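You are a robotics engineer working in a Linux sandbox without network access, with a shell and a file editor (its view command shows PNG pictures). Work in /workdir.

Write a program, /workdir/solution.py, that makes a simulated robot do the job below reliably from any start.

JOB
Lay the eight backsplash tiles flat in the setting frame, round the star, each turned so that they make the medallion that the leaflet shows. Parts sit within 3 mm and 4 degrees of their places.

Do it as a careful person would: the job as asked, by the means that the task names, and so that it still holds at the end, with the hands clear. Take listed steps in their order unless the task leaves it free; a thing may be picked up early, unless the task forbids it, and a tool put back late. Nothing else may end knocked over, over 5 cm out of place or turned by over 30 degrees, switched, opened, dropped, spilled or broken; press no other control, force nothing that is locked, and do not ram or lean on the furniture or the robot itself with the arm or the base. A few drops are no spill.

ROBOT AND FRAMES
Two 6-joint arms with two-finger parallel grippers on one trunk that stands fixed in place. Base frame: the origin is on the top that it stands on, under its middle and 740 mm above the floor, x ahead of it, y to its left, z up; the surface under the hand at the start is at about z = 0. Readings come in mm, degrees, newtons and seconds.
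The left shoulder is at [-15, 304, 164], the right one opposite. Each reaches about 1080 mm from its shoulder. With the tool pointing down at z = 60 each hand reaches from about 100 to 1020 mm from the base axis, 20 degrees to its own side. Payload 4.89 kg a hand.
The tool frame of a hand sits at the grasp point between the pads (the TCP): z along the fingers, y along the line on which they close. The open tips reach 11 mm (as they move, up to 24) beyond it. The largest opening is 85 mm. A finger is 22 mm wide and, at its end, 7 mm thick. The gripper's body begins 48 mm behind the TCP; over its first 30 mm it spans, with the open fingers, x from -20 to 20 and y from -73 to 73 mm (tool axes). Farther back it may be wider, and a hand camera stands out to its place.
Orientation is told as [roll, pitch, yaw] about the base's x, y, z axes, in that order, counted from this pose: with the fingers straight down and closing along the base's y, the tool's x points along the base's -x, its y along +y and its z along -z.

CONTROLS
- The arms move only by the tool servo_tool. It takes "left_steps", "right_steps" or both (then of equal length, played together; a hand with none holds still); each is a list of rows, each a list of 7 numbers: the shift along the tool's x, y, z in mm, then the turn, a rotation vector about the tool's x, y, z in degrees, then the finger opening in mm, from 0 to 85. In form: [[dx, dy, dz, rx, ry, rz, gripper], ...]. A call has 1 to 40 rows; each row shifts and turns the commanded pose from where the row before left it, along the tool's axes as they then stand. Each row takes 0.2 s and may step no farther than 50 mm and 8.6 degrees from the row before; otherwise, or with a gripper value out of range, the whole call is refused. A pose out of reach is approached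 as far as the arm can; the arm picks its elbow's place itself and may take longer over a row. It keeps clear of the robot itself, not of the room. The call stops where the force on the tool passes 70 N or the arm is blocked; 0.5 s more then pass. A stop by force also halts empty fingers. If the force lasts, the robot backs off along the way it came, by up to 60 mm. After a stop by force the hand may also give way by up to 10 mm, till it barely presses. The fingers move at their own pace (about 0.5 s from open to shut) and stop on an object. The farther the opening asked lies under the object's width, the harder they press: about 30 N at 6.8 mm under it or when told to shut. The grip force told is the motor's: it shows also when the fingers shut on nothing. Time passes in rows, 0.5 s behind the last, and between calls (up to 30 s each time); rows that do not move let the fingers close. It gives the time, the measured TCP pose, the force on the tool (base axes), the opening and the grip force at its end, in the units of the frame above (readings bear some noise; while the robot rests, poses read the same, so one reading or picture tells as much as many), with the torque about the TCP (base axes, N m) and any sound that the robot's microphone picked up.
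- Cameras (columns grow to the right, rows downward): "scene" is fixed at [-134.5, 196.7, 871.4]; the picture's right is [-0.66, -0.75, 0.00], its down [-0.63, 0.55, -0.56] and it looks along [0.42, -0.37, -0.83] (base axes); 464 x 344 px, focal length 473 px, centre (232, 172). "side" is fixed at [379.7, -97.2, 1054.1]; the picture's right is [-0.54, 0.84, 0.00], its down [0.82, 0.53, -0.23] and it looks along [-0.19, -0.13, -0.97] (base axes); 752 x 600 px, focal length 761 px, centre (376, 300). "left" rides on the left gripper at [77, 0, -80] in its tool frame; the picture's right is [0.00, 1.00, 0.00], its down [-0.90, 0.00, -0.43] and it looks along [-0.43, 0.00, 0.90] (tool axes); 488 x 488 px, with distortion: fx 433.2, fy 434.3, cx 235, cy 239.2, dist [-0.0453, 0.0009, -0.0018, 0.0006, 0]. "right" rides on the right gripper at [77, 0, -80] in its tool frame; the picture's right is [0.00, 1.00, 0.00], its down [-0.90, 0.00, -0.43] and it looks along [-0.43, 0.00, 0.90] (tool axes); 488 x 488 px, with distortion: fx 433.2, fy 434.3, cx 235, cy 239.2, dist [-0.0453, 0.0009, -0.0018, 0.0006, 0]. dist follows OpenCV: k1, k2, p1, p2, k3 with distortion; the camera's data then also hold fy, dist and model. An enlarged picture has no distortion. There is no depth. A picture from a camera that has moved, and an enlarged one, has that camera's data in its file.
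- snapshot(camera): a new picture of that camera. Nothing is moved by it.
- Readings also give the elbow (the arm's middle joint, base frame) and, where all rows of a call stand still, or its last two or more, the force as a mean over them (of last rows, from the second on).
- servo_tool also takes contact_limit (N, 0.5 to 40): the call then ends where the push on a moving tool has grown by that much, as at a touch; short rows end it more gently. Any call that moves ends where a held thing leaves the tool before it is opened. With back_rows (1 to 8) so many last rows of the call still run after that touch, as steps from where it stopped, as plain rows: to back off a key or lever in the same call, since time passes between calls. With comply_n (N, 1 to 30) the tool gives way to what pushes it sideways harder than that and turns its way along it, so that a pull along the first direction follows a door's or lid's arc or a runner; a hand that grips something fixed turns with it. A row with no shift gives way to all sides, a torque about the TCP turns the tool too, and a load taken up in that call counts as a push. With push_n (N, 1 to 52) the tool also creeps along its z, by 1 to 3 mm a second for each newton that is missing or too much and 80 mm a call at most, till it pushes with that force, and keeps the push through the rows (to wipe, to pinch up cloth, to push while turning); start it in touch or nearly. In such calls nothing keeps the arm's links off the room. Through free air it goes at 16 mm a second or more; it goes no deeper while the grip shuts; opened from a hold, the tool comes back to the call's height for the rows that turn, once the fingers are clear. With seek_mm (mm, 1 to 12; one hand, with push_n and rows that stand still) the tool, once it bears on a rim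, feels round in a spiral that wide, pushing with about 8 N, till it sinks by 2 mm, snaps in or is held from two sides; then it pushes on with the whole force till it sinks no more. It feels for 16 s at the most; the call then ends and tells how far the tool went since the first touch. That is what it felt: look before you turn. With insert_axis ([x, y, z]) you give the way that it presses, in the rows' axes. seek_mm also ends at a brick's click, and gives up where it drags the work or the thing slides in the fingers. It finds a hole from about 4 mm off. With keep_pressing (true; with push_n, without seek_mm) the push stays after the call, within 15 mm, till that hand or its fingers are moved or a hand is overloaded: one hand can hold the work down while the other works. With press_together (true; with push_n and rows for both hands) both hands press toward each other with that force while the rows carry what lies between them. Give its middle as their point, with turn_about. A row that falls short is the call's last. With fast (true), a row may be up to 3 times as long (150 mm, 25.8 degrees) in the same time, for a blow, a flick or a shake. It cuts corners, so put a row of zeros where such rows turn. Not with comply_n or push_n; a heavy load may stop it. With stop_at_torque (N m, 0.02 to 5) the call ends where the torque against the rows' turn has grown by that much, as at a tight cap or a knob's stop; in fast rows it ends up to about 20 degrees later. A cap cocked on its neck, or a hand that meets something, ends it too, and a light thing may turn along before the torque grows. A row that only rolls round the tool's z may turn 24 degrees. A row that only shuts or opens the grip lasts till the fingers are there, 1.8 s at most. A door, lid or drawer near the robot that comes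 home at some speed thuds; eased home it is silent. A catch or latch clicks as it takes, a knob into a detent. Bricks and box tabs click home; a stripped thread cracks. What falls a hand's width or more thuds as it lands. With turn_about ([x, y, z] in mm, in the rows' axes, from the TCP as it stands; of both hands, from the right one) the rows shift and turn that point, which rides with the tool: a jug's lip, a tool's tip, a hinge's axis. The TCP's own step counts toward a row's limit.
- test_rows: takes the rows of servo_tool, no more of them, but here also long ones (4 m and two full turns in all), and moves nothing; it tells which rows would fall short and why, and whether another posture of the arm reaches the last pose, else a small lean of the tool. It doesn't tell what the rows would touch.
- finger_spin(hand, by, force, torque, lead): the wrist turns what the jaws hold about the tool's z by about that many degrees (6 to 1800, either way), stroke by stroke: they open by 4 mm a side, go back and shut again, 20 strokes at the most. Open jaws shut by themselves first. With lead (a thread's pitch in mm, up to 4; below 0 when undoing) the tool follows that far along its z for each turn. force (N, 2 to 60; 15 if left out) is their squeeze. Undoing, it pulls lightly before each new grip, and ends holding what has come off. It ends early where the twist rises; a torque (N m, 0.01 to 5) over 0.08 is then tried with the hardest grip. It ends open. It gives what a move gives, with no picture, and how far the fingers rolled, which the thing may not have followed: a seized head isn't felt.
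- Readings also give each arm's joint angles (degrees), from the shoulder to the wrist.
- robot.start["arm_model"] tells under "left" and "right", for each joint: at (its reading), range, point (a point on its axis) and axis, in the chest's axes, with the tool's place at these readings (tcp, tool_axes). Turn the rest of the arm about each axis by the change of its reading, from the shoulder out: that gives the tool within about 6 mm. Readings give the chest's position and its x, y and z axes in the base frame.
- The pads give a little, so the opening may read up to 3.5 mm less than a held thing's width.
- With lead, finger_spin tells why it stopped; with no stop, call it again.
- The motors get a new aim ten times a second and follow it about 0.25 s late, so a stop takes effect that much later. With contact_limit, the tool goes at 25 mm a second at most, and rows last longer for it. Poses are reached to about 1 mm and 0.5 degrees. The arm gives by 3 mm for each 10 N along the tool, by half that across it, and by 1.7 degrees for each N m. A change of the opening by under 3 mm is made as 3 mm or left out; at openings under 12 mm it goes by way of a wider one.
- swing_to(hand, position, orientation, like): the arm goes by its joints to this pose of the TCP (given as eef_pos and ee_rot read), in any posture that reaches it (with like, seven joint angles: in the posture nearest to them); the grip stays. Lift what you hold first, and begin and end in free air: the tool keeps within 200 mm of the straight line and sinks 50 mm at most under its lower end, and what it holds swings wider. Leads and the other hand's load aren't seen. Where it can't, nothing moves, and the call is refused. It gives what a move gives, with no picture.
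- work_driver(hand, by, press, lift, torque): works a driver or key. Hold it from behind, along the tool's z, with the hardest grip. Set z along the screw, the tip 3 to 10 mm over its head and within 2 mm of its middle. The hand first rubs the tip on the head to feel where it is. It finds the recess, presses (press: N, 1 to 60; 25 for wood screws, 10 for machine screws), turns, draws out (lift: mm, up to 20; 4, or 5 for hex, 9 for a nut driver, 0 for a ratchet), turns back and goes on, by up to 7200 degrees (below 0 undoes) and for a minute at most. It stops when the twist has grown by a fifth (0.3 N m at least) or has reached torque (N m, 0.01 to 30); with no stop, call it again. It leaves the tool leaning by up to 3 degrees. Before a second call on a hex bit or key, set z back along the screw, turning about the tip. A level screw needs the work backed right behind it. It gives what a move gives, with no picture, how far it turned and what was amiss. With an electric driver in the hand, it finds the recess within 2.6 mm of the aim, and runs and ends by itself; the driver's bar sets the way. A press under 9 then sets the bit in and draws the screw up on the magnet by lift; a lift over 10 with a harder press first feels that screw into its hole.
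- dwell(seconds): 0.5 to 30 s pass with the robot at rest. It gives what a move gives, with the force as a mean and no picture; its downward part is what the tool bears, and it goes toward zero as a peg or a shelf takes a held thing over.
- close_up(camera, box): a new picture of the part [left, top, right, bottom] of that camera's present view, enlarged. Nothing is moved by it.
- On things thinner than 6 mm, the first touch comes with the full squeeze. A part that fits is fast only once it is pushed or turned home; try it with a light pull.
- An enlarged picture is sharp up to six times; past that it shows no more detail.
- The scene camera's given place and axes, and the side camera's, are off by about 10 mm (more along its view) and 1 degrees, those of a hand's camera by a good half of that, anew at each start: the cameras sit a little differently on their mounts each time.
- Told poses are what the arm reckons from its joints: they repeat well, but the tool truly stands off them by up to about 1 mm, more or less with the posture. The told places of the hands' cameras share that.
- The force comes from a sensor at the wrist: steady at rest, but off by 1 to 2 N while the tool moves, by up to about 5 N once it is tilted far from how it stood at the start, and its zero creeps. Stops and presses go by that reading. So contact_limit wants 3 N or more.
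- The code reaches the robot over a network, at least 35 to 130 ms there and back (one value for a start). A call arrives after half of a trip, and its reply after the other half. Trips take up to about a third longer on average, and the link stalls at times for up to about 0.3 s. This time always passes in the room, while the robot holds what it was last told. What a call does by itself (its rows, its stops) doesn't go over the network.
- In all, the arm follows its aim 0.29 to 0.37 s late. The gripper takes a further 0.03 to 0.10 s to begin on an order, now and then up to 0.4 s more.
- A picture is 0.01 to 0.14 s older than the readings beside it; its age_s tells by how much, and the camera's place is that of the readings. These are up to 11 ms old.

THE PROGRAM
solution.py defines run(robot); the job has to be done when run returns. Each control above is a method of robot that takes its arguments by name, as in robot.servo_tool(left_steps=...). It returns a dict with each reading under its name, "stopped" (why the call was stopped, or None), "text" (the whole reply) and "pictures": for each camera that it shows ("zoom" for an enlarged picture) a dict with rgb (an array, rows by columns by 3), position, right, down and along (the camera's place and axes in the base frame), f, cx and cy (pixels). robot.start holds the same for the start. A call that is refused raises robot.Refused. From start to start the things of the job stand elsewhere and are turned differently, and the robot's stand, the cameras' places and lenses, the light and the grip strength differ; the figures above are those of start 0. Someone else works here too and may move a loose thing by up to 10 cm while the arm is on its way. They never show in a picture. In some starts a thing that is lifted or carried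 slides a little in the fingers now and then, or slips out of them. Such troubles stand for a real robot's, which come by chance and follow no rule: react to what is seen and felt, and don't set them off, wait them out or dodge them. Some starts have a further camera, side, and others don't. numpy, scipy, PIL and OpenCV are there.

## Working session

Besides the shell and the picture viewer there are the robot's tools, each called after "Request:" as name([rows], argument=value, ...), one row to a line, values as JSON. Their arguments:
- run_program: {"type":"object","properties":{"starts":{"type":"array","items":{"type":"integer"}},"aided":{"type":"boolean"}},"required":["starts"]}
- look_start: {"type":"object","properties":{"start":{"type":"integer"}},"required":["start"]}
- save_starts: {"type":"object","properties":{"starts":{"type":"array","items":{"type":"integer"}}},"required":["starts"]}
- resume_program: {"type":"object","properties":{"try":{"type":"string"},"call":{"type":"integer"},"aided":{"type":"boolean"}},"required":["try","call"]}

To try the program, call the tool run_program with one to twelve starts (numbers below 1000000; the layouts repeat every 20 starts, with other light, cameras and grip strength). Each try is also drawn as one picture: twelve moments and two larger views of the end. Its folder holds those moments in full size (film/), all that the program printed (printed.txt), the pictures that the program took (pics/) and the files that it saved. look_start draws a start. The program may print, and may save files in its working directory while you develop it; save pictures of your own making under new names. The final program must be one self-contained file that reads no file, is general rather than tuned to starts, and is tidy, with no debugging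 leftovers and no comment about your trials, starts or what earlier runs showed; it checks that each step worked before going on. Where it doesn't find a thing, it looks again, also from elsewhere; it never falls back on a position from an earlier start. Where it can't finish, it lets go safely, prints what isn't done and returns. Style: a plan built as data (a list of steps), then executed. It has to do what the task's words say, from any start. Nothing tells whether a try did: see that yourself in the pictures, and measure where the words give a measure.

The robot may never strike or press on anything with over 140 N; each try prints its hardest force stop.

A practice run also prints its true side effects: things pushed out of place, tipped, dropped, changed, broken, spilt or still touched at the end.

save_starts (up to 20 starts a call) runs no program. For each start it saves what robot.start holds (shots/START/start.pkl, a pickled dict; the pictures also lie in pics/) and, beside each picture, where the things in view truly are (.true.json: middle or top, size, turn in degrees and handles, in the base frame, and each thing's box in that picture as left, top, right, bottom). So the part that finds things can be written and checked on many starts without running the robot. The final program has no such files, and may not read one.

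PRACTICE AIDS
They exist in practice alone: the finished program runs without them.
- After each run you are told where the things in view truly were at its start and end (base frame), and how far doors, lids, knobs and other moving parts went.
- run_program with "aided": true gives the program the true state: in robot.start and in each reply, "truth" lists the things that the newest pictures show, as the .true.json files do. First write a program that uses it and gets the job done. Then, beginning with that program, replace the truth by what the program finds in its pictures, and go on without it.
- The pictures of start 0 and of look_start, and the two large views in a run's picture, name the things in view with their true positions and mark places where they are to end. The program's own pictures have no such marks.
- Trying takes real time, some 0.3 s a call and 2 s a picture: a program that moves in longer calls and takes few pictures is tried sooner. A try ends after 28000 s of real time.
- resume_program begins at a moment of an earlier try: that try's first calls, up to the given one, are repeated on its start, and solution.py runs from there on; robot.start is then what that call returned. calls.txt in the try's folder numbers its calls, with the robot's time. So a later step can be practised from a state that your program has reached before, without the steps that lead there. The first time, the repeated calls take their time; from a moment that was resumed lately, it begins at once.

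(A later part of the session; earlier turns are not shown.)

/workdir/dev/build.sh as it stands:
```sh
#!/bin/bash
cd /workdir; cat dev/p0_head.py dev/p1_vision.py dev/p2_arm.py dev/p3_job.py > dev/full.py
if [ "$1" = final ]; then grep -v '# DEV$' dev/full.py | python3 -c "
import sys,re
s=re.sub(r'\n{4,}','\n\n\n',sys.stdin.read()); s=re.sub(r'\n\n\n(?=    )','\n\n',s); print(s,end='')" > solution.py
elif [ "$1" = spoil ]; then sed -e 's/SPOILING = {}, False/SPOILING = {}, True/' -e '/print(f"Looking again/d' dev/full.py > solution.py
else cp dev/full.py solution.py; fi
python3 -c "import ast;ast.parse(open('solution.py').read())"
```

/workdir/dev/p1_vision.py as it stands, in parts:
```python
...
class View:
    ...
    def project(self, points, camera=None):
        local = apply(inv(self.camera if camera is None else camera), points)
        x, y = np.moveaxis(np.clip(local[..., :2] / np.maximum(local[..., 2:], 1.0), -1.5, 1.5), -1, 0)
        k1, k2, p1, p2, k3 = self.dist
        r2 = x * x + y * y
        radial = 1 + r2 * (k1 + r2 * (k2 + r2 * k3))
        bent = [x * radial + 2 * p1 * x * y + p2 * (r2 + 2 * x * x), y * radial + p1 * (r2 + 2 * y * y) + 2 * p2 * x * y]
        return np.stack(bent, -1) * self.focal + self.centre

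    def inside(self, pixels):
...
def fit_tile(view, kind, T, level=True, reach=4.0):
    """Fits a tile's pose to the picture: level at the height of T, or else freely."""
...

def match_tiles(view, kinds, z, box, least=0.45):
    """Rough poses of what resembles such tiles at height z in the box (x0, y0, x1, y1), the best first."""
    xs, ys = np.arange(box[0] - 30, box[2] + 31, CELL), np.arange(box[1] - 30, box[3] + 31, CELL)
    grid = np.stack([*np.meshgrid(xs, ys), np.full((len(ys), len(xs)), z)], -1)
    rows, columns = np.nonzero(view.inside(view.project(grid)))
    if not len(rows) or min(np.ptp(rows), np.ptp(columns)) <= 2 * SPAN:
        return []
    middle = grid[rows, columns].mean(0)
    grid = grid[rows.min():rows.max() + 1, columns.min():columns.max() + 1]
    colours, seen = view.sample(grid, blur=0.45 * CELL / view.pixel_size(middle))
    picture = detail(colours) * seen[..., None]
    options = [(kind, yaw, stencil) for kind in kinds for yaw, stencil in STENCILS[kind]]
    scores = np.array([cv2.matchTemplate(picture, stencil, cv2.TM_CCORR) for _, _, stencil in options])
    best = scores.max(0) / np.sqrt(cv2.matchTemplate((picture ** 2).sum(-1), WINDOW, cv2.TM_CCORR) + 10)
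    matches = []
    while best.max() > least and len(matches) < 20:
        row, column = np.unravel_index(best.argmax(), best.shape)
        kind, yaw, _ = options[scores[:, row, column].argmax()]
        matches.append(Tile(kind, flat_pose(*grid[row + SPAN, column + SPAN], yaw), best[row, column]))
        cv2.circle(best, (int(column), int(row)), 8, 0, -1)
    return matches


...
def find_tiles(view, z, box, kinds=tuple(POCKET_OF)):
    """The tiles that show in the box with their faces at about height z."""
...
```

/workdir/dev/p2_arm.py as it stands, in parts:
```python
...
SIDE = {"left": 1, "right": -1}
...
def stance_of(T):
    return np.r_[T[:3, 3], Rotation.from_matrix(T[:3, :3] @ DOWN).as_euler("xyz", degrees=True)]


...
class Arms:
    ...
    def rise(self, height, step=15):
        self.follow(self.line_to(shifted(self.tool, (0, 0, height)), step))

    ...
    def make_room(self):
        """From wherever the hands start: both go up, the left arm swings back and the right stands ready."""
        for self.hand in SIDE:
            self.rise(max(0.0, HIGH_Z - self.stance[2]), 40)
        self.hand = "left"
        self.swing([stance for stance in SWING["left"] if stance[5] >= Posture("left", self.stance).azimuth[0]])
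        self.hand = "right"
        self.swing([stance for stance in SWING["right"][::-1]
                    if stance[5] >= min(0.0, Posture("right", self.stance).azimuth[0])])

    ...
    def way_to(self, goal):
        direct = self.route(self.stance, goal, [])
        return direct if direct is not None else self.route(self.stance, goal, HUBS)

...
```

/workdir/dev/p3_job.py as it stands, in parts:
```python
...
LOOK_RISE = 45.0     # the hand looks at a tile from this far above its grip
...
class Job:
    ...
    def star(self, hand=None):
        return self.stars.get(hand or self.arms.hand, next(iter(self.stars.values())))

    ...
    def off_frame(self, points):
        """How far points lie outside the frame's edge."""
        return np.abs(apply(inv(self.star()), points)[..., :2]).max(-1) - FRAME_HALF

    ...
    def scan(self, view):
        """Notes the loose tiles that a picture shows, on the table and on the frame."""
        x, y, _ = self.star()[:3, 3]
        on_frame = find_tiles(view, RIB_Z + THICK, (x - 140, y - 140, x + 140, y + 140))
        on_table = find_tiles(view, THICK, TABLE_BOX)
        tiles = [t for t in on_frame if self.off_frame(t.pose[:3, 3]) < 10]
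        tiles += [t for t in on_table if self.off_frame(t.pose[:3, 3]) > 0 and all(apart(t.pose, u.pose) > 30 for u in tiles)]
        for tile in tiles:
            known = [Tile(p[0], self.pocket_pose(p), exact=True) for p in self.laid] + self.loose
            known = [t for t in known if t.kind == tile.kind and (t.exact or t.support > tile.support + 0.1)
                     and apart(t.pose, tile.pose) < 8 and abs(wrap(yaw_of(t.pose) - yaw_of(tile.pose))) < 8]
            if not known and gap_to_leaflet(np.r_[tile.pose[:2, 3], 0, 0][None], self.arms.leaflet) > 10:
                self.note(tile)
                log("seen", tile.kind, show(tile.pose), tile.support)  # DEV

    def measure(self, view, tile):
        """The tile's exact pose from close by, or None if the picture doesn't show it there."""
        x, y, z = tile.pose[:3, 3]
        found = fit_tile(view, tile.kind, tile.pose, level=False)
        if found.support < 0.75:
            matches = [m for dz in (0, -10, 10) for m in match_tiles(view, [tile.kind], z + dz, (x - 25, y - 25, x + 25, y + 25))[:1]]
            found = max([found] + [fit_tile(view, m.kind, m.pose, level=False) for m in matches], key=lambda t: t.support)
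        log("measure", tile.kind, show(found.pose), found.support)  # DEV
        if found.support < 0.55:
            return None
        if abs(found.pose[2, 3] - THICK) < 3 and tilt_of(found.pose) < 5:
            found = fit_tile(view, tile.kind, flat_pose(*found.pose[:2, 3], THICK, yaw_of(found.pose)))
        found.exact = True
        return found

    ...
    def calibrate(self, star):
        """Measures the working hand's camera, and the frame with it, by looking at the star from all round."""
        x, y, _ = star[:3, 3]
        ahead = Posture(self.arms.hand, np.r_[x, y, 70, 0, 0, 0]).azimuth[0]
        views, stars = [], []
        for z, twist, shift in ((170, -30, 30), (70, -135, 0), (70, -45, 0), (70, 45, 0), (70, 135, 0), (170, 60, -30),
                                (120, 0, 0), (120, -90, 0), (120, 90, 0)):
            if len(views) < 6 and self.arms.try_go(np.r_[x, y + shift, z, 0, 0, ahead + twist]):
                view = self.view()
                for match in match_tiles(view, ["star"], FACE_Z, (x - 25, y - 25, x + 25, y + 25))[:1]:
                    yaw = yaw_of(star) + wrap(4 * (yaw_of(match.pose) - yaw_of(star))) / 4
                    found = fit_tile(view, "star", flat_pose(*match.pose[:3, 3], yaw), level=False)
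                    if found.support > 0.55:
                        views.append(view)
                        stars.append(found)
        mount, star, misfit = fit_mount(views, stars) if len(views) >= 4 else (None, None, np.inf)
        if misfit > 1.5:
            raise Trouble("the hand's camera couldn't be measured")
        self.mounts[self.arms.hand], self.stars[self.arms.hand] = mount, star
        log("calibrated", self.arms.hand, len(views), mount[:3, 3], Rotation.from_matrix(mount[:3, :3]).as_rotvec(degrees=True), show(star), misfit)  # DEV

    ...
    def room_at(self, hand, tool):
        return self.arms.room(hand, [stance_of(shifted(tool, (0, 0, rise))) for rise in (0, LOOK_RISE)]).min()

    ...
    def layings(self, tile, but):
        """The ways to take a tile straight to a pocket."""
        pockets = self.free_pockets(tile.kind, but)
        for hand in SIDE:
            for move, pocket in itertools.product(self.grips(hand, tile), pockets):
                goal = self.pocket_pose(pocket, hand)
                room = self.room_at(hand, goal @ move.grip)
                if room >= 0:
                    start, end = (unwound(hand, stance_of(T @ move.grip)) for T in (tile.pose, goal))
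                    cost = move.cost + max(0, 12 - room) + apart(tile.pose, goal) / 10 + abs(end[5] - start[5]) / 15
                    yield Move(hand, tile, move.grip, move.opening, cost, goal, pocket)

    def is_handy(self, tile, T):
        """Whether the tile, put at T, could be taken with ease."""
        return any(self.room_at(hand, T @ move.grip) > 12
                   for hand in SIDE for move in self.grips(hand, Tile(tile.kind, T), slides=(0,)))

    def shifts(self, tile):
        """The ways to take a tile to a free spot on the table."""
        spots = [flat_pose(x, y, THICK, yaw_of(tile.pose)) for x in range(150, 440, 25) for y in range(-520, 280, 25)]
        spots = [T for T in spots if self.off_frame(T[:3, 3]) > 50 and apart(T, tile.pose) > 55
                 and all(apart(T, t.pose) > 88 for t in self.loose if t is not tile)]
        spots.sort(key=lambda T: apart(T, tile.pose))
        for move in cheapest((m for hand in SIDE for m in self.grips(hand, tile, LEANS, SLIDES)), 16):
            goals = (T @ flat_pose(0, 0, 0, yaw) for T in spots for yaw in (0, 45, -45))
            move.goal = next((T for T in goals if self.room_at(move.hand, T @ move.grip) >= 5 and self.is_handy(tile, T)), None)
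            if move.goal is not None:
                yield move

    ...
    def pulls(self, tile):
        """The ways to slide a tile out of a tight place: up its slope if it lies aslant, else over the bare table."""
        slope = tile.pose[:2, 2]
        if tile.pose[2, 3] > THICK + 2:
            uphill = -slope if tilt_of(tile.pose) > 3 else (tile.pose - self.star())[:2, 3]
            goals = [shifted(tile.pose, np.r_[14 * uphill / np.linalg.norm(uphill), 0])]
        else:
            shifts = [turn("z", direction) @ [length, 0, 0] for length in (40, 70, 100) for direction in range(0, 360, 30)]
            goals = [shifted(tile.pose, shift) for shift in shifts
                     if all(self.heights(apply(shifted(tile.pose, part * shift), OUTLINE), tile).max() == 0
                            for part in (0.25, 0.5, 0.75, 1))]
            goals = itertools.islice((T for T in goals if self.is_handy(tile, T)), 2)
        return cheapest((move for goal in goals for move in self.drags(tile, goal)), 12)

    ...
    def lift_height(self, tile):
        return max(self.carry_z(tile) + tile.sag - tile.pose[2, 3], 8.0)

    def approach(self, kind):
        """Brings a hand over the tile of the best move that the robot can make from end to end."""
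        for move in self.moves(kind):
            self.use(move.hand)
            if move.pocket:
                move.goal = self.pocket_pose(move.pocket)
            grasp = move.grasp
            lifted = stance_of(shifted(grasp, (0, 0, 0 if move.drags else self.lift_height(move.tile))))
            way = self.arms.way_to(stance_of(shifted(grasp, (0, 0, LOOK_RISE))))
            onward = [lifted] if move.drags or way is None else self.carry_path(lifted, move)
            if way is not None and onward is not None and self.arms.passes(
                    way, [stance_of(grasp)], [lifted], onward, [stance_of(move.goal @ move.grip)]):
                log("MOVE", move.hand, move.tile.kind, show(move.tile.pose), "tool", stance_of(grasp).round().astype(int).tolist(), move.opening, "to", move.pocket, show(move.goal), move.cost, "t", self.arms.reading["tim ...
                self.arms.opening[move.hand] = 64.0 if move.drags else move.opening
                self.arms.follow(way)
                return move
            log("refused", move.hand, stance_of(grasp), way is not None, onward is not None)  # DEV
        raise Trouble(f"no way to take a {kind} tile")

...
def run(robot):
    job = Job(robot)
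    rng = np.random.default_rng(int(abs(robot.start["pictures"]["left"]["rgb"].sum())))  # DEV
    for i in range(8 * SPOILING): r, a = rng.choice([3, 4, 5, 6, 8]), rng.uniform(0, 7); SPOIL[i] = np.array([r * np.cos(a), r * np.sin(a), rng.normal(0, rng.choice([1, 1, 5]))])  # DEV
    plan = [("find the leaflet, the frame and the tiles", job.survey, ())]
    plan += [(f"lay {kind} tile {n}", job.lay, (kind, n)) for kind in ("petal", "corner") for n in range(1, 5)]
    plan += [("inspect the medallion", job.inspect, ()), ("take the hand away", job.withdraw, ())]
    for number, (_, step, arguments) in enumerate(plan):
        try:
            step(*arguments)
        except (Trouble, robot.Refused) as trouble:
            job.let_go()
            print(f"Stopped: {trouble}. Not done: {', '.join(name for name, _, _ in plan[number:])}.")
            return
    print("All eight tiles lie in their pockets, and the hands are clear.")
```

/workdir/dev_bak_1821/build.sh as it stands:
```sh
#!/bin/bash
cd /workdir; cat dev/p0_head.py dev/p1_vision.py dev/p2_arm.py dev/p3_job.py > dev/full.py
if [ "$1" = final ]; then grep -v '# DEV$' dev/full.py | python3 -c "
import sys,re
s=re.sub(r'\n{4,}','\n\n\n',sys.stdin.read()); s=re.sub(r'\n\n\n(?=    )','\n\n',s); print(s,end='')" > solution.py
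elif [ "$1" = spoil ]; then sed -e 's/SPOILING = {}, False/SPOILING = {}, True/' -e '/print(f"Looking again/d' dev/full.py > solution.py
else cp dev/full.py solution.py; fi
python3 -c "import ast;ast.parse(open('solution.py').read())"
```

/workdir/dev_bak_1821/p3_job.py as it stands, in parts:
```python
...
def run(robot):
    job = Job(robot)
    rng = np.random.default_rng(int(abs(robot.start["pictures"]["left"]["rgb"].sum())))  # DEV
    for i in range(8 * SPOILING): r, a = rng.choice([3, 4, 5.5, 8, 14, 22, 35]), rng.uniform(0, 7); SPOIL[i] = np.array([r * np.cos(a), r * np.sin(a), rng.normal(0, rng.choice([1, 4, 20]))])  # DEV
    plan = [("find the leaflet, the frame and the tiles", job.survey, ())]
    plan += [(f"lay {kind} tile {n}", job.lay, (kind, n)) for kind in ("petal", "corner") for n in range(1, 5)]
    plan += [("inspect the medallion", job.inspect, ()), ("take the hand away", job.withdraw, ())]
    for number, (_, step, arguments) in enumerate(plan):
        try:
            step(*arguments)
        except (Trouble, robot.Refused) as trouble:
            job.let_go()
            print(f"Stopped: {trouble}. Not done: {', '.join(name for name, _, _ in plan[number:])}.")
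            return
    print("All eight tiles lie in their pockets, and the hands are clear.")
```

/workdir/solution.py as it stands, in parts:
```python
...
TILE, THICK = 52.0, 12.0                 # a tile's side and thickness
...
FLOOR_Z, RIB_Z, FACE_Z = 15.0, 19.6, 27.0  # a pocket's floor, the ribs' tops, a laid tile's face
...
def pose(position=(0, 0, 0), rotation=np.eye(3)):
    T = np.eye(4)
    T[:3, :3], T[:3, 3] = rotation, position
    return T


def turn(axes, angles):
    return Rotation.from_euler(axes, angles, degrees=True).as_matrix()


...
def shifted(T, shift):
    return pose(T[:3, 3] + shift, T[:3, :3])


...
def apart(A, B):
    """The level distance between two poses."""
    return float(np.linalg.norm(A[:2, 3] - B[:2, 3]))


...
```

```bash
cd /workdir; python3 - <<'E'
def rep(a,b):
    global s
    assert s.count(a)==1,(a,s.count(a)); s=s.replace(a,b)
p='dev/p1_vision.py'; s=open(p).read()
rep('''        bent = [x * radial + 2 * p1 * x * y + p2 * (r2 + 2 * x * x), y * radial + p1 * (r2 + 2 * y * y) + 2 * p2 * x * y]
''','''        bent = [x * radial + 2 * p1 * x * y + p2 * (r2 + 2 * x * x),
                y * radial + 2 * p2 * x * y + p1 * (r2 + 2 * y * y)]
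''')
rep('''def match_tiles(view''','''def box_round(T, half):
    x, y = T[:2, 3]
    return x - half, y - half, x + half, y + half


def match_tiles(view''')
open(p,'w').write(s)
p='dev/p2_arm.py'; s=open(p).read()
rep('''        for self.hand in SIDE:
            self.rise(''','''        for hand in SIDE:
            self.hand = hand
            self.rise(''')
open(p,'w').write(s)
p='dev/p3_job.py'; s=open(p).read()
rep('''        x, y, _ = self.star()[:3, 3]
        on_frame = find_tiles(view, RIB_Z + THICK, (x - 140, y - 140, x + 140, y + 140))
''','''        on_frame = find_tiles(view, RIB_Z + THICK, box_round(self.star(), 140))
''')
rep('''        tiles += [t for t in on_table if self.off_frame(t.pose[:3, 3]) > 0 and all(apart(t.pose, u.pose) > 30 for u in tiles)]
''','''        tiles += [t for t in on_table
                  if self.off_frame(t.pose[:3, 3]) > 0 and all(apart(t.pose, u.pose) > 30 for u in tiles)]
''')
rep('''        x, y, z = tile.pose[:3, 3]
        found = fit_tile(view, tile.kind, tile.pose, level=False)
        if found.support < 0.75:
            matches = [m for dz in (0, -10, 10) for m in match_tiles(view, [tile.kind], z + dz, (x - 25, y - 25, x + 25, y + 25))[:1]]
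            found = max([found] + [fit_tile(view, m.kind, m.pose, level=False) for m in matches], key=lambda t: t.support)
''','''        found = fit_tile(view, tile.kind, tile.pose, level=False)
        if found.support < 0.75:
            fits = [fit_tile(view, tile.kind, match.pose, level=False) for z in tile.pose[2, 3] + [0, -10, 10]
                    for match in match_tiles(view, [tile.kind], z, box_round(tile.pose, 25))[:1]]
            found = max([found, *fits], key=lambda fit: fit.support)
''')
rep('''FACE_Z, (x - 25, y - 25, x + 25, y + 25))[:1]''','''FACE_Z, box_round(star, 25))[:1]''')
rep('''            move.goal = next((T for T in goals if self.room_at(move.hand, T @ move.grip) >= 5 and self.is_handy(tile, T)), None)
''','''            goals = (T for T in goals if self.room_at(move.hand, T @ move.grip) >= 5 and self.is_handy(tile, T))
            move.goal = next(goals, None)
''')
rep('''            shifts = [turn("z", direction) @ [length, 0, 0] for length in (40, 70, 100) for direction in range(0, 360, 30)]''',
'''            shifts = [turn("z", angle) @ [length, 0, 0] for length in (40, 70, 100) for angle in range(0, 360, 30)]''')
rep('''            grasp = move.grasp
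            lifted = stance_of(shifted(grasp, (0, 0, 0 if move.drags else self.lift_height(move.tile))))
            way = self.arms.way_to(stance_of(shifted(grasp, (0, 0, LOOK_RISE))))''','''            lifted = stance_of(shifted(move.grasp, (0, 0, 0 if move.drags else self.lift_height(move.tile))))
            way = self.arms.way_to(stance_of(shifted(move.grasp, (0, 0, LOOK_RISE))))''')
s=s.replace("stance_of(grasp)","stance_of(move.grasp)")
rep("rng.choice([3, 4, 5, 6, 8])","rng.choice([3, 4, 5.5, 8, 14, 22, 35])")
rep("rng.choice([1, 1, 5])","rng.choice([1, 4, 20])")
open(p,'w').write(s)
E
dev/build.sh final; awk 'length>120{print FILENAME": "FNR": "length": "$0}' solution.py; python3 - <<'E'
import ast,builtins,re
src=open('/workdir/solution.py').read(); t=ast.parse(src)
names=[n.id for n in ast.walk(t) if isinstance(n,ast.Name) and isinstance(n.ctx,ast.Load)]
attrs=[n.attr for n in ast.walk(t) if isinstance(n,ast.Attribute)]
defs={n.name for n in ast.walk(t) if isinstance(n,(ast.FunctionDef,ast.ClassDef))}
stores={n.id for n in ast.walk(t) if isinstance(n,ast.Name) and isinstance(n.ctx,ast.Store)}
args={n.arg for n in ast.walk(t) if isinstance(n,ast.arg)}
imps={(a.asname or a.name) for n in ast.walk(t) if isinstance(n,(ast.Import,ast.ImportFrom)) for a in n.names}
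print('unused defs',[d for d in defs|stores|imps if d not in names and d not in attrs])
print('undefined',{n for n in names if n not in defs|stores|args|imps and not hasattr(builtins,n)})
for f in ast.walk(t):
    if isinstance(f,ast.FunctionDef):
        st={n.id for n in ast.walk(f) if isinstance(n,ast.Name) and isinstance(n.ctx,ast.Store)}|{n.arg for n in ast.walk(f) if isinstance(n,ast.arg)}
        ld={n.id for n in ast.walk(f) if isinstance(n,ast.Name) and isinstance(n.ctx,ast.Load)}
        top={n.name for n in t.body if isinstance(n,(ast.FunctionDef,ast.ClassDef))}|{n.id for b in t.body if isinstance(b,ast.Assign) for x in b.targets for n in ast.walk(x) if isinstance(n,ast.Name)}|imps
        inner={n.name for n in ast.walk(f) if isinstance(n,ast.FunctionDef)}
        u=st-ld-{'_','self'}; m={x for x in ld-st-top-inner if not hasattr(builtins,x)}
        if u or m: print(f.name,'unused',u,'free',m)
E
sed -n '/def approach/,$p' solution.py
```

```text
unused defs ['_', 'run', '__init__']
undefined {'trouble'}
run unused set() free {'trouble'}
moved unused set() free {'free', 'T'}
errors unused set() free {'unpack', 'stars', 'views'}
lay unused set() free {'trouble'}
room unused set() free {'self', 'load'}
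cost unused set() free {'self', 'move'}
    def approach(self, kind):
        """Brings a hand over the tile of the best move that the robot can make from end to end."""
        for move in self.moves(kind):
            self.use(move.hand)
            if move.pocket:
                move.goal = self.pocket_pose(move.pocket)
            lifted = stance_of(shifted(move.grasp, (0, 0, 0 if move.drags else self.lift_height(move.tile))))
            way = self.arms.way_to(stance_of(shifted(move.grasp, (0, 0, LOOK_RISE))))
            onward = [lifted] if move.drags or way is None else self.carry_path(lifted, move)
            if way is not None and onward is not None and self.arms.passes(
                    way, [stance_of(move.grasp)], [lifted], onward, [stance_of(move.goal @ move.grip)]):
                self.arms.opening[move.hand] = 64.0 if move.drags else move.opening
                self.arms.follow(way)
                return move
        raise Trouble(f"no way to take a {kind} tile")

    # ------------------------------------------------------------ handling

    def confirm(self, move):
        """Measures the move's tile from close by, and tells whether the move still fits it."""
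        expected, view = move.tile, self.view()
        self.forget(expected)
        tile = self.measure(view, expected)
        if tile is None:
            self.tried.append(move)
            raise Trouble("the tile isn't where it was seen")
        self.note(tile)
        self.scan(view)
        move.tile = tile
        plain = not move.drags and tile.pose[2, 3] < THICK + 2
        return (tile in self.loose and (plain or expected.exact) and apart(tile.pose, expected.pose) < 8
                and angle_between(tile.pose, expected.pose) < 6
                and (move.drags or self.finger_room(tile, move.grip, move.opening, 0.5)))

    def holding(self):
        return self.arms.opening[self.arms.hand] == SQUEEZE and self.arms.width > SQUEEZE + 3

    def take(self, move):
        self.arms.follow(self.arms.line_to(shifted(move.grasp, (0, 0, 22)), 15))
        if self.arms.feel_to(move.grasp, 4) or np.linalg.norm(self.arms.stance[:3] - move.grasp[:3, 3]) > 2.5:
            raise Trouble("the fingers didn't get down beside the tile")
        self.arms.set_fingers(SQUEEZE)
        if abs(self.arms.width - TILE) > 4.5:
            raise Trouble("the fingers didn't close on the tile")
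        self.arms.rise(self.lift_height(move.tile), 10)

    def regard_held(self, move):
        """Measures how the tile really sits in the fingers, and gives its pose."""
        view, expected = self.view(), self.arms.tool @ inv(move.grip)
        if not self.holding():
            raise Trouble("the tile slipped out")
        tile = self.measure(view, Tile(move.tile.kind, expected))
        if tile is not None:
            change = inv(expected) @ tile.pose
            if tilt_of(change) < 2.5:
                change = flat_pose(*change[:3, 3], yaw_of(change))
            move.grip = inv(change) @ move.grip
        return self.arms.tool @ inv(move.grip)

    def carry(self, move):
        self.regard_held(move)
        path = self.carry_path(self.arms.stance, move)
        if path is None:
            raise Trouble("no clear way for the tile")
        self.arms.follow(path)

    def put(self, move):
        """Lowers the tile until it or a finger rests, anew if it then doesn't lie true, and lets go."""
        hover = shifted(move.goal, (0, 0, FACE_Z + 17 - move.goal[2, 3]))
        for attempt in range(3):
            if attempt:
                self.arms.rise(10, 5)
            self.regard_held(move)
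            self.arms.follow(self.arms.line_to(hover @ move.grip, 10))
            self.arms.feel_to(shifted(move.goal, (0, 0, -2)) @ move.grip, 2)
            offset = inv(move.goal) @ self.regard_held(move)
            if np.abs(offset[:2, 3]).max() < (1.6 if move.pocket else 6) and offset[2, 3] < 12 and tilt_of(offset) < 4:
                break
        self.arms.set_fingers(62.0)
        self.arms.rise(40, 10)

    def drag(self, move):
        """Slides a tile with the fingertips on its face. They slip on the glaze, so at a pocket they go on past it."""
        self.arms.set_fingers(PRESSING)
        self.arms.follow(self.arms.line_to(shifted(move.grasp, (0, 0, 10)), 15))
        if not self.arms.feel_to(shifted(move.grasp, (0, 0, -5)), 2):
            raise Trouble("the fingers didn't meet the tile")
        before, after = (flat_pose(*apply(T, UNDERSIDE).mean(0)[:2], 0, yaw_of(T)) for T in (move.tile.pose, move.goal))
        end, way = after @ inv(before) @ self.arms.tool, (after - before)[:3, 3]
        beyond = [turn("z", angle) @ way * length / max(np.linalg.norm(way), 0.1)
                  for angle, length in ((0, 5), (35, 7), (-35, 7), (0, 9))] if move.pocket else []
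        stances = [unwound(move.hand, stance_of(shifted(end, shift))) for shift in [np.zeros(3), *beyond]]
        self.arms.play(path_through([self.arms.stance, *stances], 2, 2), push_n=5)
        self.arms.rise(12, 6)
        self.arms.opening[move.hand] = 64.0
        self.arms.rise(30)

    def check(self, move):
        """Looks at a tile that was let go, and notes it as laid or as loose."""
        tile = self.measure(self.view(), Tile(move.tile.kind, move.goal))
        if tile is None:
            raise Trouble("the tile isn't where it was put")
        self.note(tile)

    def make(self, move):
        self.tried.append(replace(move))
        self.forget(move.tile)
        for action in (self.drag, self.check) if move.drags else (self.take, self.carry, self.put, self.check):
            action(move)

    def let_go(self):
        """Sets down whatever the hand still holds, right where it is, and lifts the hand clear."""
        if self.holding():
            self.arms.feel_to(shifted(self.arms.tool, (0, 0, THICK + 6 - self.arms.stance[2])))
        if self.arms.opening[self.arms.hand] == SQUEEZE:
            self.arms.set_fingers(60.0)
        self.arms.play(self.arms.line_to(shifted(self.arms.tool, (0, 0, max(0.0, 90 - self.arms.stance[2]))), 15))
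        self.arms.opening[self.arms.hand] = 85.0

    # ------------------------------------------------------------ the steps

    def lay(self, kind, count):
        """Works until that many tiles of the kind lie in their pockets."""
        lost = None
        for _ in range(20):
            if 4 - len(self.open_pockets(kind)) >= count:
                return
            move = None
            try:
                if lost:
                    self.search(*lost)
                if not any(tile.kind == kind for tile in self.loose):
                    self.search(kind)
                lost, move = None, self.approach(kind)
                if self.confirm(move):
                    self.make(move)
            except Trouble as trouble:
                print(f"Looking again: {trouble}.")
                self.let_go()
                lost = move and (move.tile.kind, self.arms.tool)
                if not move:
                    self.loose = [tile for tile in self.loose if tile.kind != kind]
        if 4 - len(self.open_pockets(kind)) < count:
            raise Trouble(f"a {kind} tile couldn't be laid")

    def inspect(self):
        """Looks over the whole medallion, and lays again any tile that no longer lies in its pocket."""
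        for _ in range(3):
            doubtful = set(self.laid)
            self.arms.opening[self.arms.hand] = 85.0
            for view in self.views_of(self.star()[:3, 3], 280, 6):
                tiles = [fit_tile(view, pocket[0], self.pocket_pose(pocket)) for pocket in doubtful]
                doubtful -= {self.seat_of(tile) for tile in tiles if tile.support > 0.6}
                if not doubtful:
                    return
            self.laid -= doubtful
            for kind in POCKET_OF:
                self.lay(kind, 4)

    def withdraw(self):
        self.arms.opening[self.arms.hand] = 85.0
        self.arms.go(SWING[self.arms.hand][0])


def run(robot):
    job = Job(robot)
    plan = [("find the leaflet, the frame and the tiles", job.survey, ())]
    plan += [(f"lay {kind} tile {n}", job.lay, (kind, n)) for kind in ("petal", "corner") for n in range(1, 5)]
    plan += [("inspect the medallion", job.inspect, ()), ("take the hand away", job.withdraw, ())]
    for number, (_, step, arguments) in enumerate(plan):
        try:
            step(*arguments)
        except (Trouble, robot.Refused) as trouble:
            job.let_go()
            print(f"Stopped: {trouble}. Not done: {', '.join(name for name, _, _ in plan[number:])}.")
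            return
    print("All eight tiles lie in their pockets, and the hands are clear.")
```

Request:
run_program(starts=[2000,2001,2002,2003,2004,2005,2006,2007,2008,2009])

```text
start 2000: the program ran to its end; ended at 326 s after 216 calls; force stops 0; side effects: none; picture: runs/018_start2000/film.png
truly, at the start (base frame, mm): petal tile middle [135.0, -69.0, 6.0], turned -65.0 degrees; petal tile middle [395.0, -490.0, 6.0], turned 42.0 degrees; petal tile middle [330.0, 73.0, 6.0], turned -34.0 degrees; petal tile middle [368.0, -308.0, 6.0], turned -76.0 degrees; corner tile middle [177.0, -280.0, 6.0], turned -143.0 degrees; corner tile middle [413.0, -17.0, 6.0], turned 180.0 degrees; corner tile middle [152.0, -183.0, 6.0], turned -60.0 degrees; corner tile middle [269.0, -354.0, 6.0], turned -73.0 degrees; leaflet middle [574.0, -126.0, 133.0], turned -89.0 degrees
truly, at the end (base frame, mm): petal tile middle [239.0, -149.0, 21.0], turned 90.0 degrees; petal tile middle [295.0, -207.0, 21.0], turned -180.0 degrees; petal tile middle [295.0, -94.0, 21.0], turned 0.0 degrees; petal tile middle [351.0, -149.0, 21.0], turned -90.0 degrees; corner tile middle [353.0, -207.0, 21.0], turned -180.0 degrees; corner tile middle [353.0, -93.0, 21.0], turned -90.0 degrees; corner tile middle [237.0, -93.0, 21.0], turned 0.0 degrees; corner tile middle [238.0, -207.0, 21.0], turned 90.0 degrees
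Looking again: stopped in row 12 (right hand): the held thing left the tool; the commanded pose is now the measured one.
Looking again: stopped in row 5 (right hand): the held thing left the tool; the commanded pose is now the measured one.
All eight tiles lie in their pockets, and the hands are clear.

start 2001: the program ran to its end; ended at 336 s after 218 calls; force stops 0; side effects: none; picture: runs/018_start2001/film.png
truly, at the start (base frame, mm): petal tile middle [125.0, -112.0, 6.0], turned 120.0 degrees; petal tile middle [101.0, -256.0, 6.0], turned 103.0 degrees; petal tile middle [147.0, 4.0, 6.0], turned -74.0 degrees; petal tile middle [378.0, -341.0, 6.0], turned 167.0 degrees; corner tile middle [267.0, -519.0, 6.0], turned 54.0 degrees; corner tile middle [227.0, 96.0, 6.0], turned 32.0 degrees; corner tile middle [324.0, 68.0, 6.0], turned 103.0 degrees; corner tile middle [357.0, -421.0, 6.0], turned 76.0 degrees; leaflet middle [588.0, -125.0, 133.0], turned -83.0 degrees
truly, at the end (base frame, mm): petal tile middle [238.0, -150.0, 21.0], turned 90.0 degrees; petal tile middle [294.0, -93.0, 21.0], turned 0.0 degrees; petal tile middle [352.0, -149.0, 21.0], turned -90.0 degrees; petal tile middle [296.0, -206.0, 21.0], turned 180.0 degrees; corner tile middle [352.0, -207.0, 21.0], turned -180.0 degrees; corner tile middle [238.0, -92.0, 21.0], turned 0.0 degrees; corner tile middle [352.0, -94.0, 21.0], turned -90.0 degrees; corner tile middle [238.0, -207.0, 21.0], turned 90.0 degrees; leaflet middle [588.0, -125.0, 133.0], turned -83.0 degrees
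Looking again: the hand fell short.
All eight tiles lie in their pockets, and the hands are clear.

start 2002: the program ran to its end; ended at 302 s after 198 calls; force stops 0; side effects: none; picture: runs/018_start2002/film.png
truly, at the start (base frame, mm): petal tile middle [163.0, -177.0, 6.0], turned 154.0 degrees; petal tile middle [385.0, -242.0, 6.0], turned 123.0 degrees; petal tile middle [402.0, 217.0, 6.0], turned 130.0 degrees; petal tile middle [202.0, -424.0, 6.0], turned -143.0 degrees; corner tile middle [257.0, -307.0, 6.0], turned -7.0 degrees; corner tile middle [165.0, 104.0, 6.0], turned -41.0 degrees; corner tile middle [374.0, 325.0, 6.0], turned -83.0 degrees; corner tile middle [368.0, -415.0, 6.0], turned 176.0 degrees; leaflet middle [589.0, -104.0, 133.0], turned -93.0 degrees
truly, at the end (base frame, mm): petal tile middle [238.0, -51.0, 21.0], turned 90.0 degrees; petal tile middle [296.0, -107.0, 21.0], turned 180.0 degrees; petal tile middle [295.0, 7.0, 21.0], turned 0.0 degrees; petal tile middle [351.0, -50.0, 21.0], turned -90.0 degrees; corner tile middle [239.0, -107.0, 21.0], turned 90.0 degrees; corner tile middle [237.0, 6.0, 21.0], turned 0.0 degrees; corner tile middle [352.0, 7.0, 21.0], turned -90.0 degrees; corner tile middle [351.0, -107.0, 21.0], turned 180.0 degrees
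Looking again: stopped in row 5 (right hand): the held thing left the tool; the commanded pose is now the measured one.
All eight tiles lie in their pockets, and the hands are clear.

start 2003: the program ran to its end; ended at 272 s after 186 calls; force stops 0; side effects: none; picture: runs/018_start2003/film.png
truly, at the start (base frame, mm): petal tile middle [277.0, 56.0, 6.0], turned 50.0 degrees; petal tile middle [378.0, -294.0, 6.0], turned -22.0 degrees; petal tile middle [114.0, -84.0, 6.0], turned 108.0 degrees; petal tile middle [109.0, -236.0, 6.0], turned 31.0 degrees; corner tile middle [243.0, -311.0, 6.0], turned 154.0 degrees; corner tile middle [332.0, 223.0, 6.0], turned -151.0 degrees; corner tile middle [132.0, 32.0, 6.0], turned -14.0 degrees; corner tile middle [394.0, -401.0, 6.0], turned -21.0 degrees; leaflet middle [581.0, -158.0, 133.0], turned -85.0 degrees
truly, at the end (base frame, mm): petal tile middle [294.0, -93.0, 21.0], turned 0.0 degrees; petal tile middle [351.0, -150.0, 21.0], turned -90.0 degrees; petal tile middle [239.0, -151.0, 21.0], turned 90.0 degrees; petal tile middle [295.0, -207.0, 21.0], turned -180.0 degrees; corner tile middle [238.0, -207.0, 21.0], turned 89.0 degrees; corner tile middle [352.0, -93.0, 21.0], turned -89.0 degrees; corner tile middle [237.0, -93.0, 21.0], turned -1.0 degrees; corner tile middle [351.0, -208.0, 21.0], turned 180.0 degrees
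All eight tiles lie in their pockets, and the hands are clear.

start 2004: the program ran to its end; ended at 275 s after 189 calls; force stops 0; side effects: none; picture: runs/018_start2004/film.png
truly, at the start (base frame, mm): petal tile middle [259.0, 190.0, 6.0], turned 168.0 degrees; petal tile middle [267.0, -455.0, 6.0], turned 91.0 degrees; petal tile middle [282.0, 92.0, 6.0], turned 81.0 degrees; petal tile middle [518.0, -385.0, 6.0], turned -169.0 degrees; corner tile middle [136.0, -238.0, 6.0], turned -70.0 degrees; corner tile middle [143.0, -4.0, 6.0], turned -139.0 degrees; corner tile middle [320.0, 13.0, 6.0], turned -89.0 degrees; corner tile middle [308.0, -341.0, 6.0], turned -145.0 degrees; leaflet middle [598.0, -55.0, 133.0], turned -90.0 degrees
truly, at the end (base frame, mm): petal tile middle [239.0, -150.0, 21.0], turned 90.0 degrees; petal tile middle [351.0, -150.0, 21.0], turned -90.0 degrees; petal tile middle [295.0, -93.0, 21.0], turned 0.0 degrees; petal tile middle [295.0, -206.0, 21.0], turned 180.0 degrees; corner tile middle [239.0, -206.0, 21.0], turned 90.0 degrees; corner tile middle [239.0, -94.0, 21.0], turned 0.0 degrees; corner tile middle [352.0, -93.0, 21.0], turned -91.0 degrees; corner tile middle [352.0, -207.0, 21.0], turned -180.0 degrees
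All eight tiles lie in their pockets, and the hands are clear.

start 2005: the program ran to its end; ended at 294 s after 203 calls; force stops 0; side effects: none; picture: runs/018_start2005/film.png
truly, at the start (base frame, mm): petal tile middle [240.0, 107.0, 6.0], turned 136.0 degrees; petal tile middle [185.0, -303.0, 6.0], turned -144.0 degrees; petal tile middle [373.0, 196.0, 6.0], turned 170.0 degrees; petal tile middle [305.0, -391.0, 6.0], turned 60.0 degrees; corner tile middle [331.0, -244.0, 6.0], turned -72.0 degrees; corner tile middle [425.0, 108.0, 6.0], turned -97.0 degrees; corner tile middle [132.0, 193.0, 6.0], turned -54.0 degrees; corner tile middle [142.0, -145.0, 6.0], turned 104.0 degrees; leaflet middle [551.0, -167.0, 133.0], turned -102.0 degrees
truly, at the end (base frame, mm): petal tile middle [239.0, -51.0, 21.0], turned 90.0 degrees; petal tile middle [294.0, 6.0, 21.0], turned 0.0 degrees; petal tile middle [351.0, -50.0, 21.0], turned -90.0 degrees; petal tile middle [296.0, -107.0, 21.0], turned 180.0 degrees; corner tile middle [352.0, -107.0, 21.0], turned 179.0 degrees; corner tile middle [352.0, 7.0, 21.0], turned -89.0 degrees; corner tile middle [239.0, 7.0, 21.0], turned 0.0 degrees; corner tile middle [238.0, -107.0, 21.0], turned 90.0 degrees; leaflet middle [551.0, -167.0, 133.0], turned -102.0 degrees
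Looking again: the tile isn't where it was seen.
All eight tiles lie in their pockets, and the hands are clear.

start 2006: the program ran to its end; ended at 260 s after 191 calls; force stops 0; side effects: none; picture: runs/018_start2006/film.png
truly, at the start (base frame, mm): petal tile middle [167.0, 65.0, 6.0], turned 161.0 degrees; petal tile middle [157.0, -168.0, 6.0], turned -101.0 degrees; petal tile middle [416.0, 132.0, 6.0], turned -28.0 degrees; petal tile middle [140.0, -78.0, 6.0], turned -98.0 degrees; corner tile middle [405.0, -184.0, 6.0], turned -71.0 degrees; corner tile middle [304.0, 142.0, 6.0], turned 74.0 degrees; corner tile middle [248.0, 232.0, 6.0], turned -136.0 degrees; corner tile middle [244.0, -298.0, 6.0], turned -93.0 degrees; leaflet middle [591.0, -60.0, 133.0], turned -96.0 degrees
truly, at the end (base frame, mm): petal tile middle [239.0, -50.0, 21.0], turned 90.0 degrees; petal tile middle [352.0, -50.0, 21.0], turned -91.0 degrees; petal tile middle [295.0, 6.0, 21.0], turned 0.0 degrees; petal tile middle [294.0, -106.0, 21.0], turned 180.0 degrees; corner tile middle [353.0, -107.0, 21.0], turned 180.0 degrees; corner tile middle [238.0, 6.0, 21.0], turned 0.0 degrees; corner tile middle [352.0, 7.0, 21.0], turned -90.0 degrees; corner tile middle [237.0, -107.0, 21.0], turned 90.0 degrees
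All eight tiles lie in their pockets, and the hands are clear.

start 2007: the program ran to its end; ended at 407 s after 279 calls; force stops 0; side effects: pressed on wall back with the arm or base; picture: runs/018_start2007/film.png
truly, at the start (base frame, mm): petal tile middle [244.0, 147.0, 6.0], turned 143.0 degrees; petal tile middle [27.0, -255.0, 6.0], turned 160.0 degrees; petal tile middle [359.0, 220.0, 6.0], turned -132.0 degrees; petal tile middle [273.0, -396.0, 6.0], turned 4.0 degrees; corner tile middle [176.0, -301.0, 6.0], turned -47.0 degrees; corner tile middle [65.0, 87.0, 6.0], turned 116.0 degrees; corner tile middle [103.0, 233.0, 6.0], turned 137.0 degrees; corner tile middle [328.0, -275.0, 6.0], turned -163.0 degrees; leaflet middle [528.0, -183.0, 133.0], turned -88.0 degrees
truly, at the end (base frame, mm): petal tile middle [245.0, -43.0, 21.0], turned 0.0 degrees; petal tile middle [189.0, -100.0, 21.0], turned 90.0 degrees; petal tile middle [301.0, -100.0, 21.0], turned -90.0 degrees; petal tile middle [244.0, -157.0, 21.0], turned 180.0 degrees; corner tile middle [188.0, -156.0, 21.0], turned 90.0 degrees; corner tile middle [188.0, -44.0, 21.0], turned 0.0 degrees; corner tile middle [302.0, -44.0, 21.0], turned -90.0 degrees; corner tile middle [302.0, -157.0, 21.0], turned 180.0 degrees; leaflet middle [528.0, -183.0, 133.0], turned -88.0 degrees
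Looking again: stopped in row 5 (right hand): the held thing left the tool; the commanded pose is now the measured one.
Looking again: stopped in row 10 (right hand): the arm was blocked (forearm on something outside); the commanded pose is now the measured one.
Looking again: the tile isn't where it was seen.
All eight tiles lie in their pockets, and the hands are clear.

start 2008: the program ran to its end; ended at 265 s after 186 calls; force stops 0; side effects: none; picture: runs/018_start2008/film.png
truly, at the start (base frame, mm): petal tile middle [349.0, 214.0, 6.0], turned 124.0 degrees; petal tile middle [376.0, -266.0, 6.0], turned 96.0 degrees; petal tile middle [341.0, 114.0, 6.0], turned 81.0 degrees; petal tile middle [256.0, -251.0, 6.0], turned 168.0 degrees; corner tile middle [73.0, -139.0, 6.0], turned -53.0 degrees; corner tile middle [237.0, 350.0, 6.0], turned 92.0 degrees; corner tile middle [111.0, 12.0, 6.0], turned -67.0 degrees; corner tile middle [201.0, -351.0, 6.0], turned 105.0 degrees; leaflet middle [564.0, -148.0, 133.0], turned -96.0 degrees
truly, at the end (base frame, mm): petal tile middle [238.0, -51.0, 21.0], turned 90.0 degrees; petal tile middle [295.0, -108.0, 21.0], turned 180.0 degrees; petal tile middle [295.0, 6.0, 21.0], turned 0.0 degrees; petal tile middle [351.0, -50.0, 21.0], turned -90.0 degrees; corner tile middle [238.0, 7.0, 21.0], turned 0.0 degrees; corner tile middle [238.0, -107.0, 21.0], turned 90.0 degrees; corner tile middle [351.0, 7.0, 21.0], turned -89.0 degrees; corner tile middle [351.0, -108.0, 21.0], turned 179.0 degrees
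All eight tiles lie in their pockets, and the hands are clear.

start 2009: the program ran to its end; ended at 263 s after 187 calls; force stops 0; side effects: none; picture: runs/018_start2009/film.png
truly, at the start (base frame, mm): petal tile middle [154.0, 107.0, 6.0], turned 2.0 degrees; petal tile middle [262.0, -334.0, 6.0], turned 4.0 degrees; petal tile middle [336.0, 194.0, 6.0], turned -86.0 degrees; petal tile middle [230.0, -442.0, 6.0], turned -150.0 degrees; corner tile middle [123.0, -185.0, 6.0], turned -89.0 degrees; corner tile middle [360.0, 83.0, 6.0], turned 7.0 degrees; corner tile middle [111.0, -63.0, 6.0], turned 105.0 degrees; corner tile middle [412.0, -327.0, 6.0], turned -173.0 degrees; leaflet middle [602.0, -200.0, 133.0], turned -87.0 degrees
truly, at the end (base frame, mm): petal tile middle [295.0, -94.0, 21.0], turned 0.0 degrees; petal tile middle [238.0, -150.0, 21.0], turned 90.0 degrees; petal tile middle [351.0, -149.0, 21.0], turned -90.0 degrees; petal tile middle [295.0, -207.0, 21.0], turned 180.0 degrees; corner tile middle [238.0, -94.0, 21.0], turned 0.0 degrees; corner tile middle [352.0, -93.0, 21.0], turned -89.0 degrees; corner tile middle [238.0, -207.0, 21.0], turned 90.0 degrees; corner tile middle [352.0, -208.0, 21.0], turned -180.0 degrees
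All eight tiles lie in their pockets, and the hands are clear.
```

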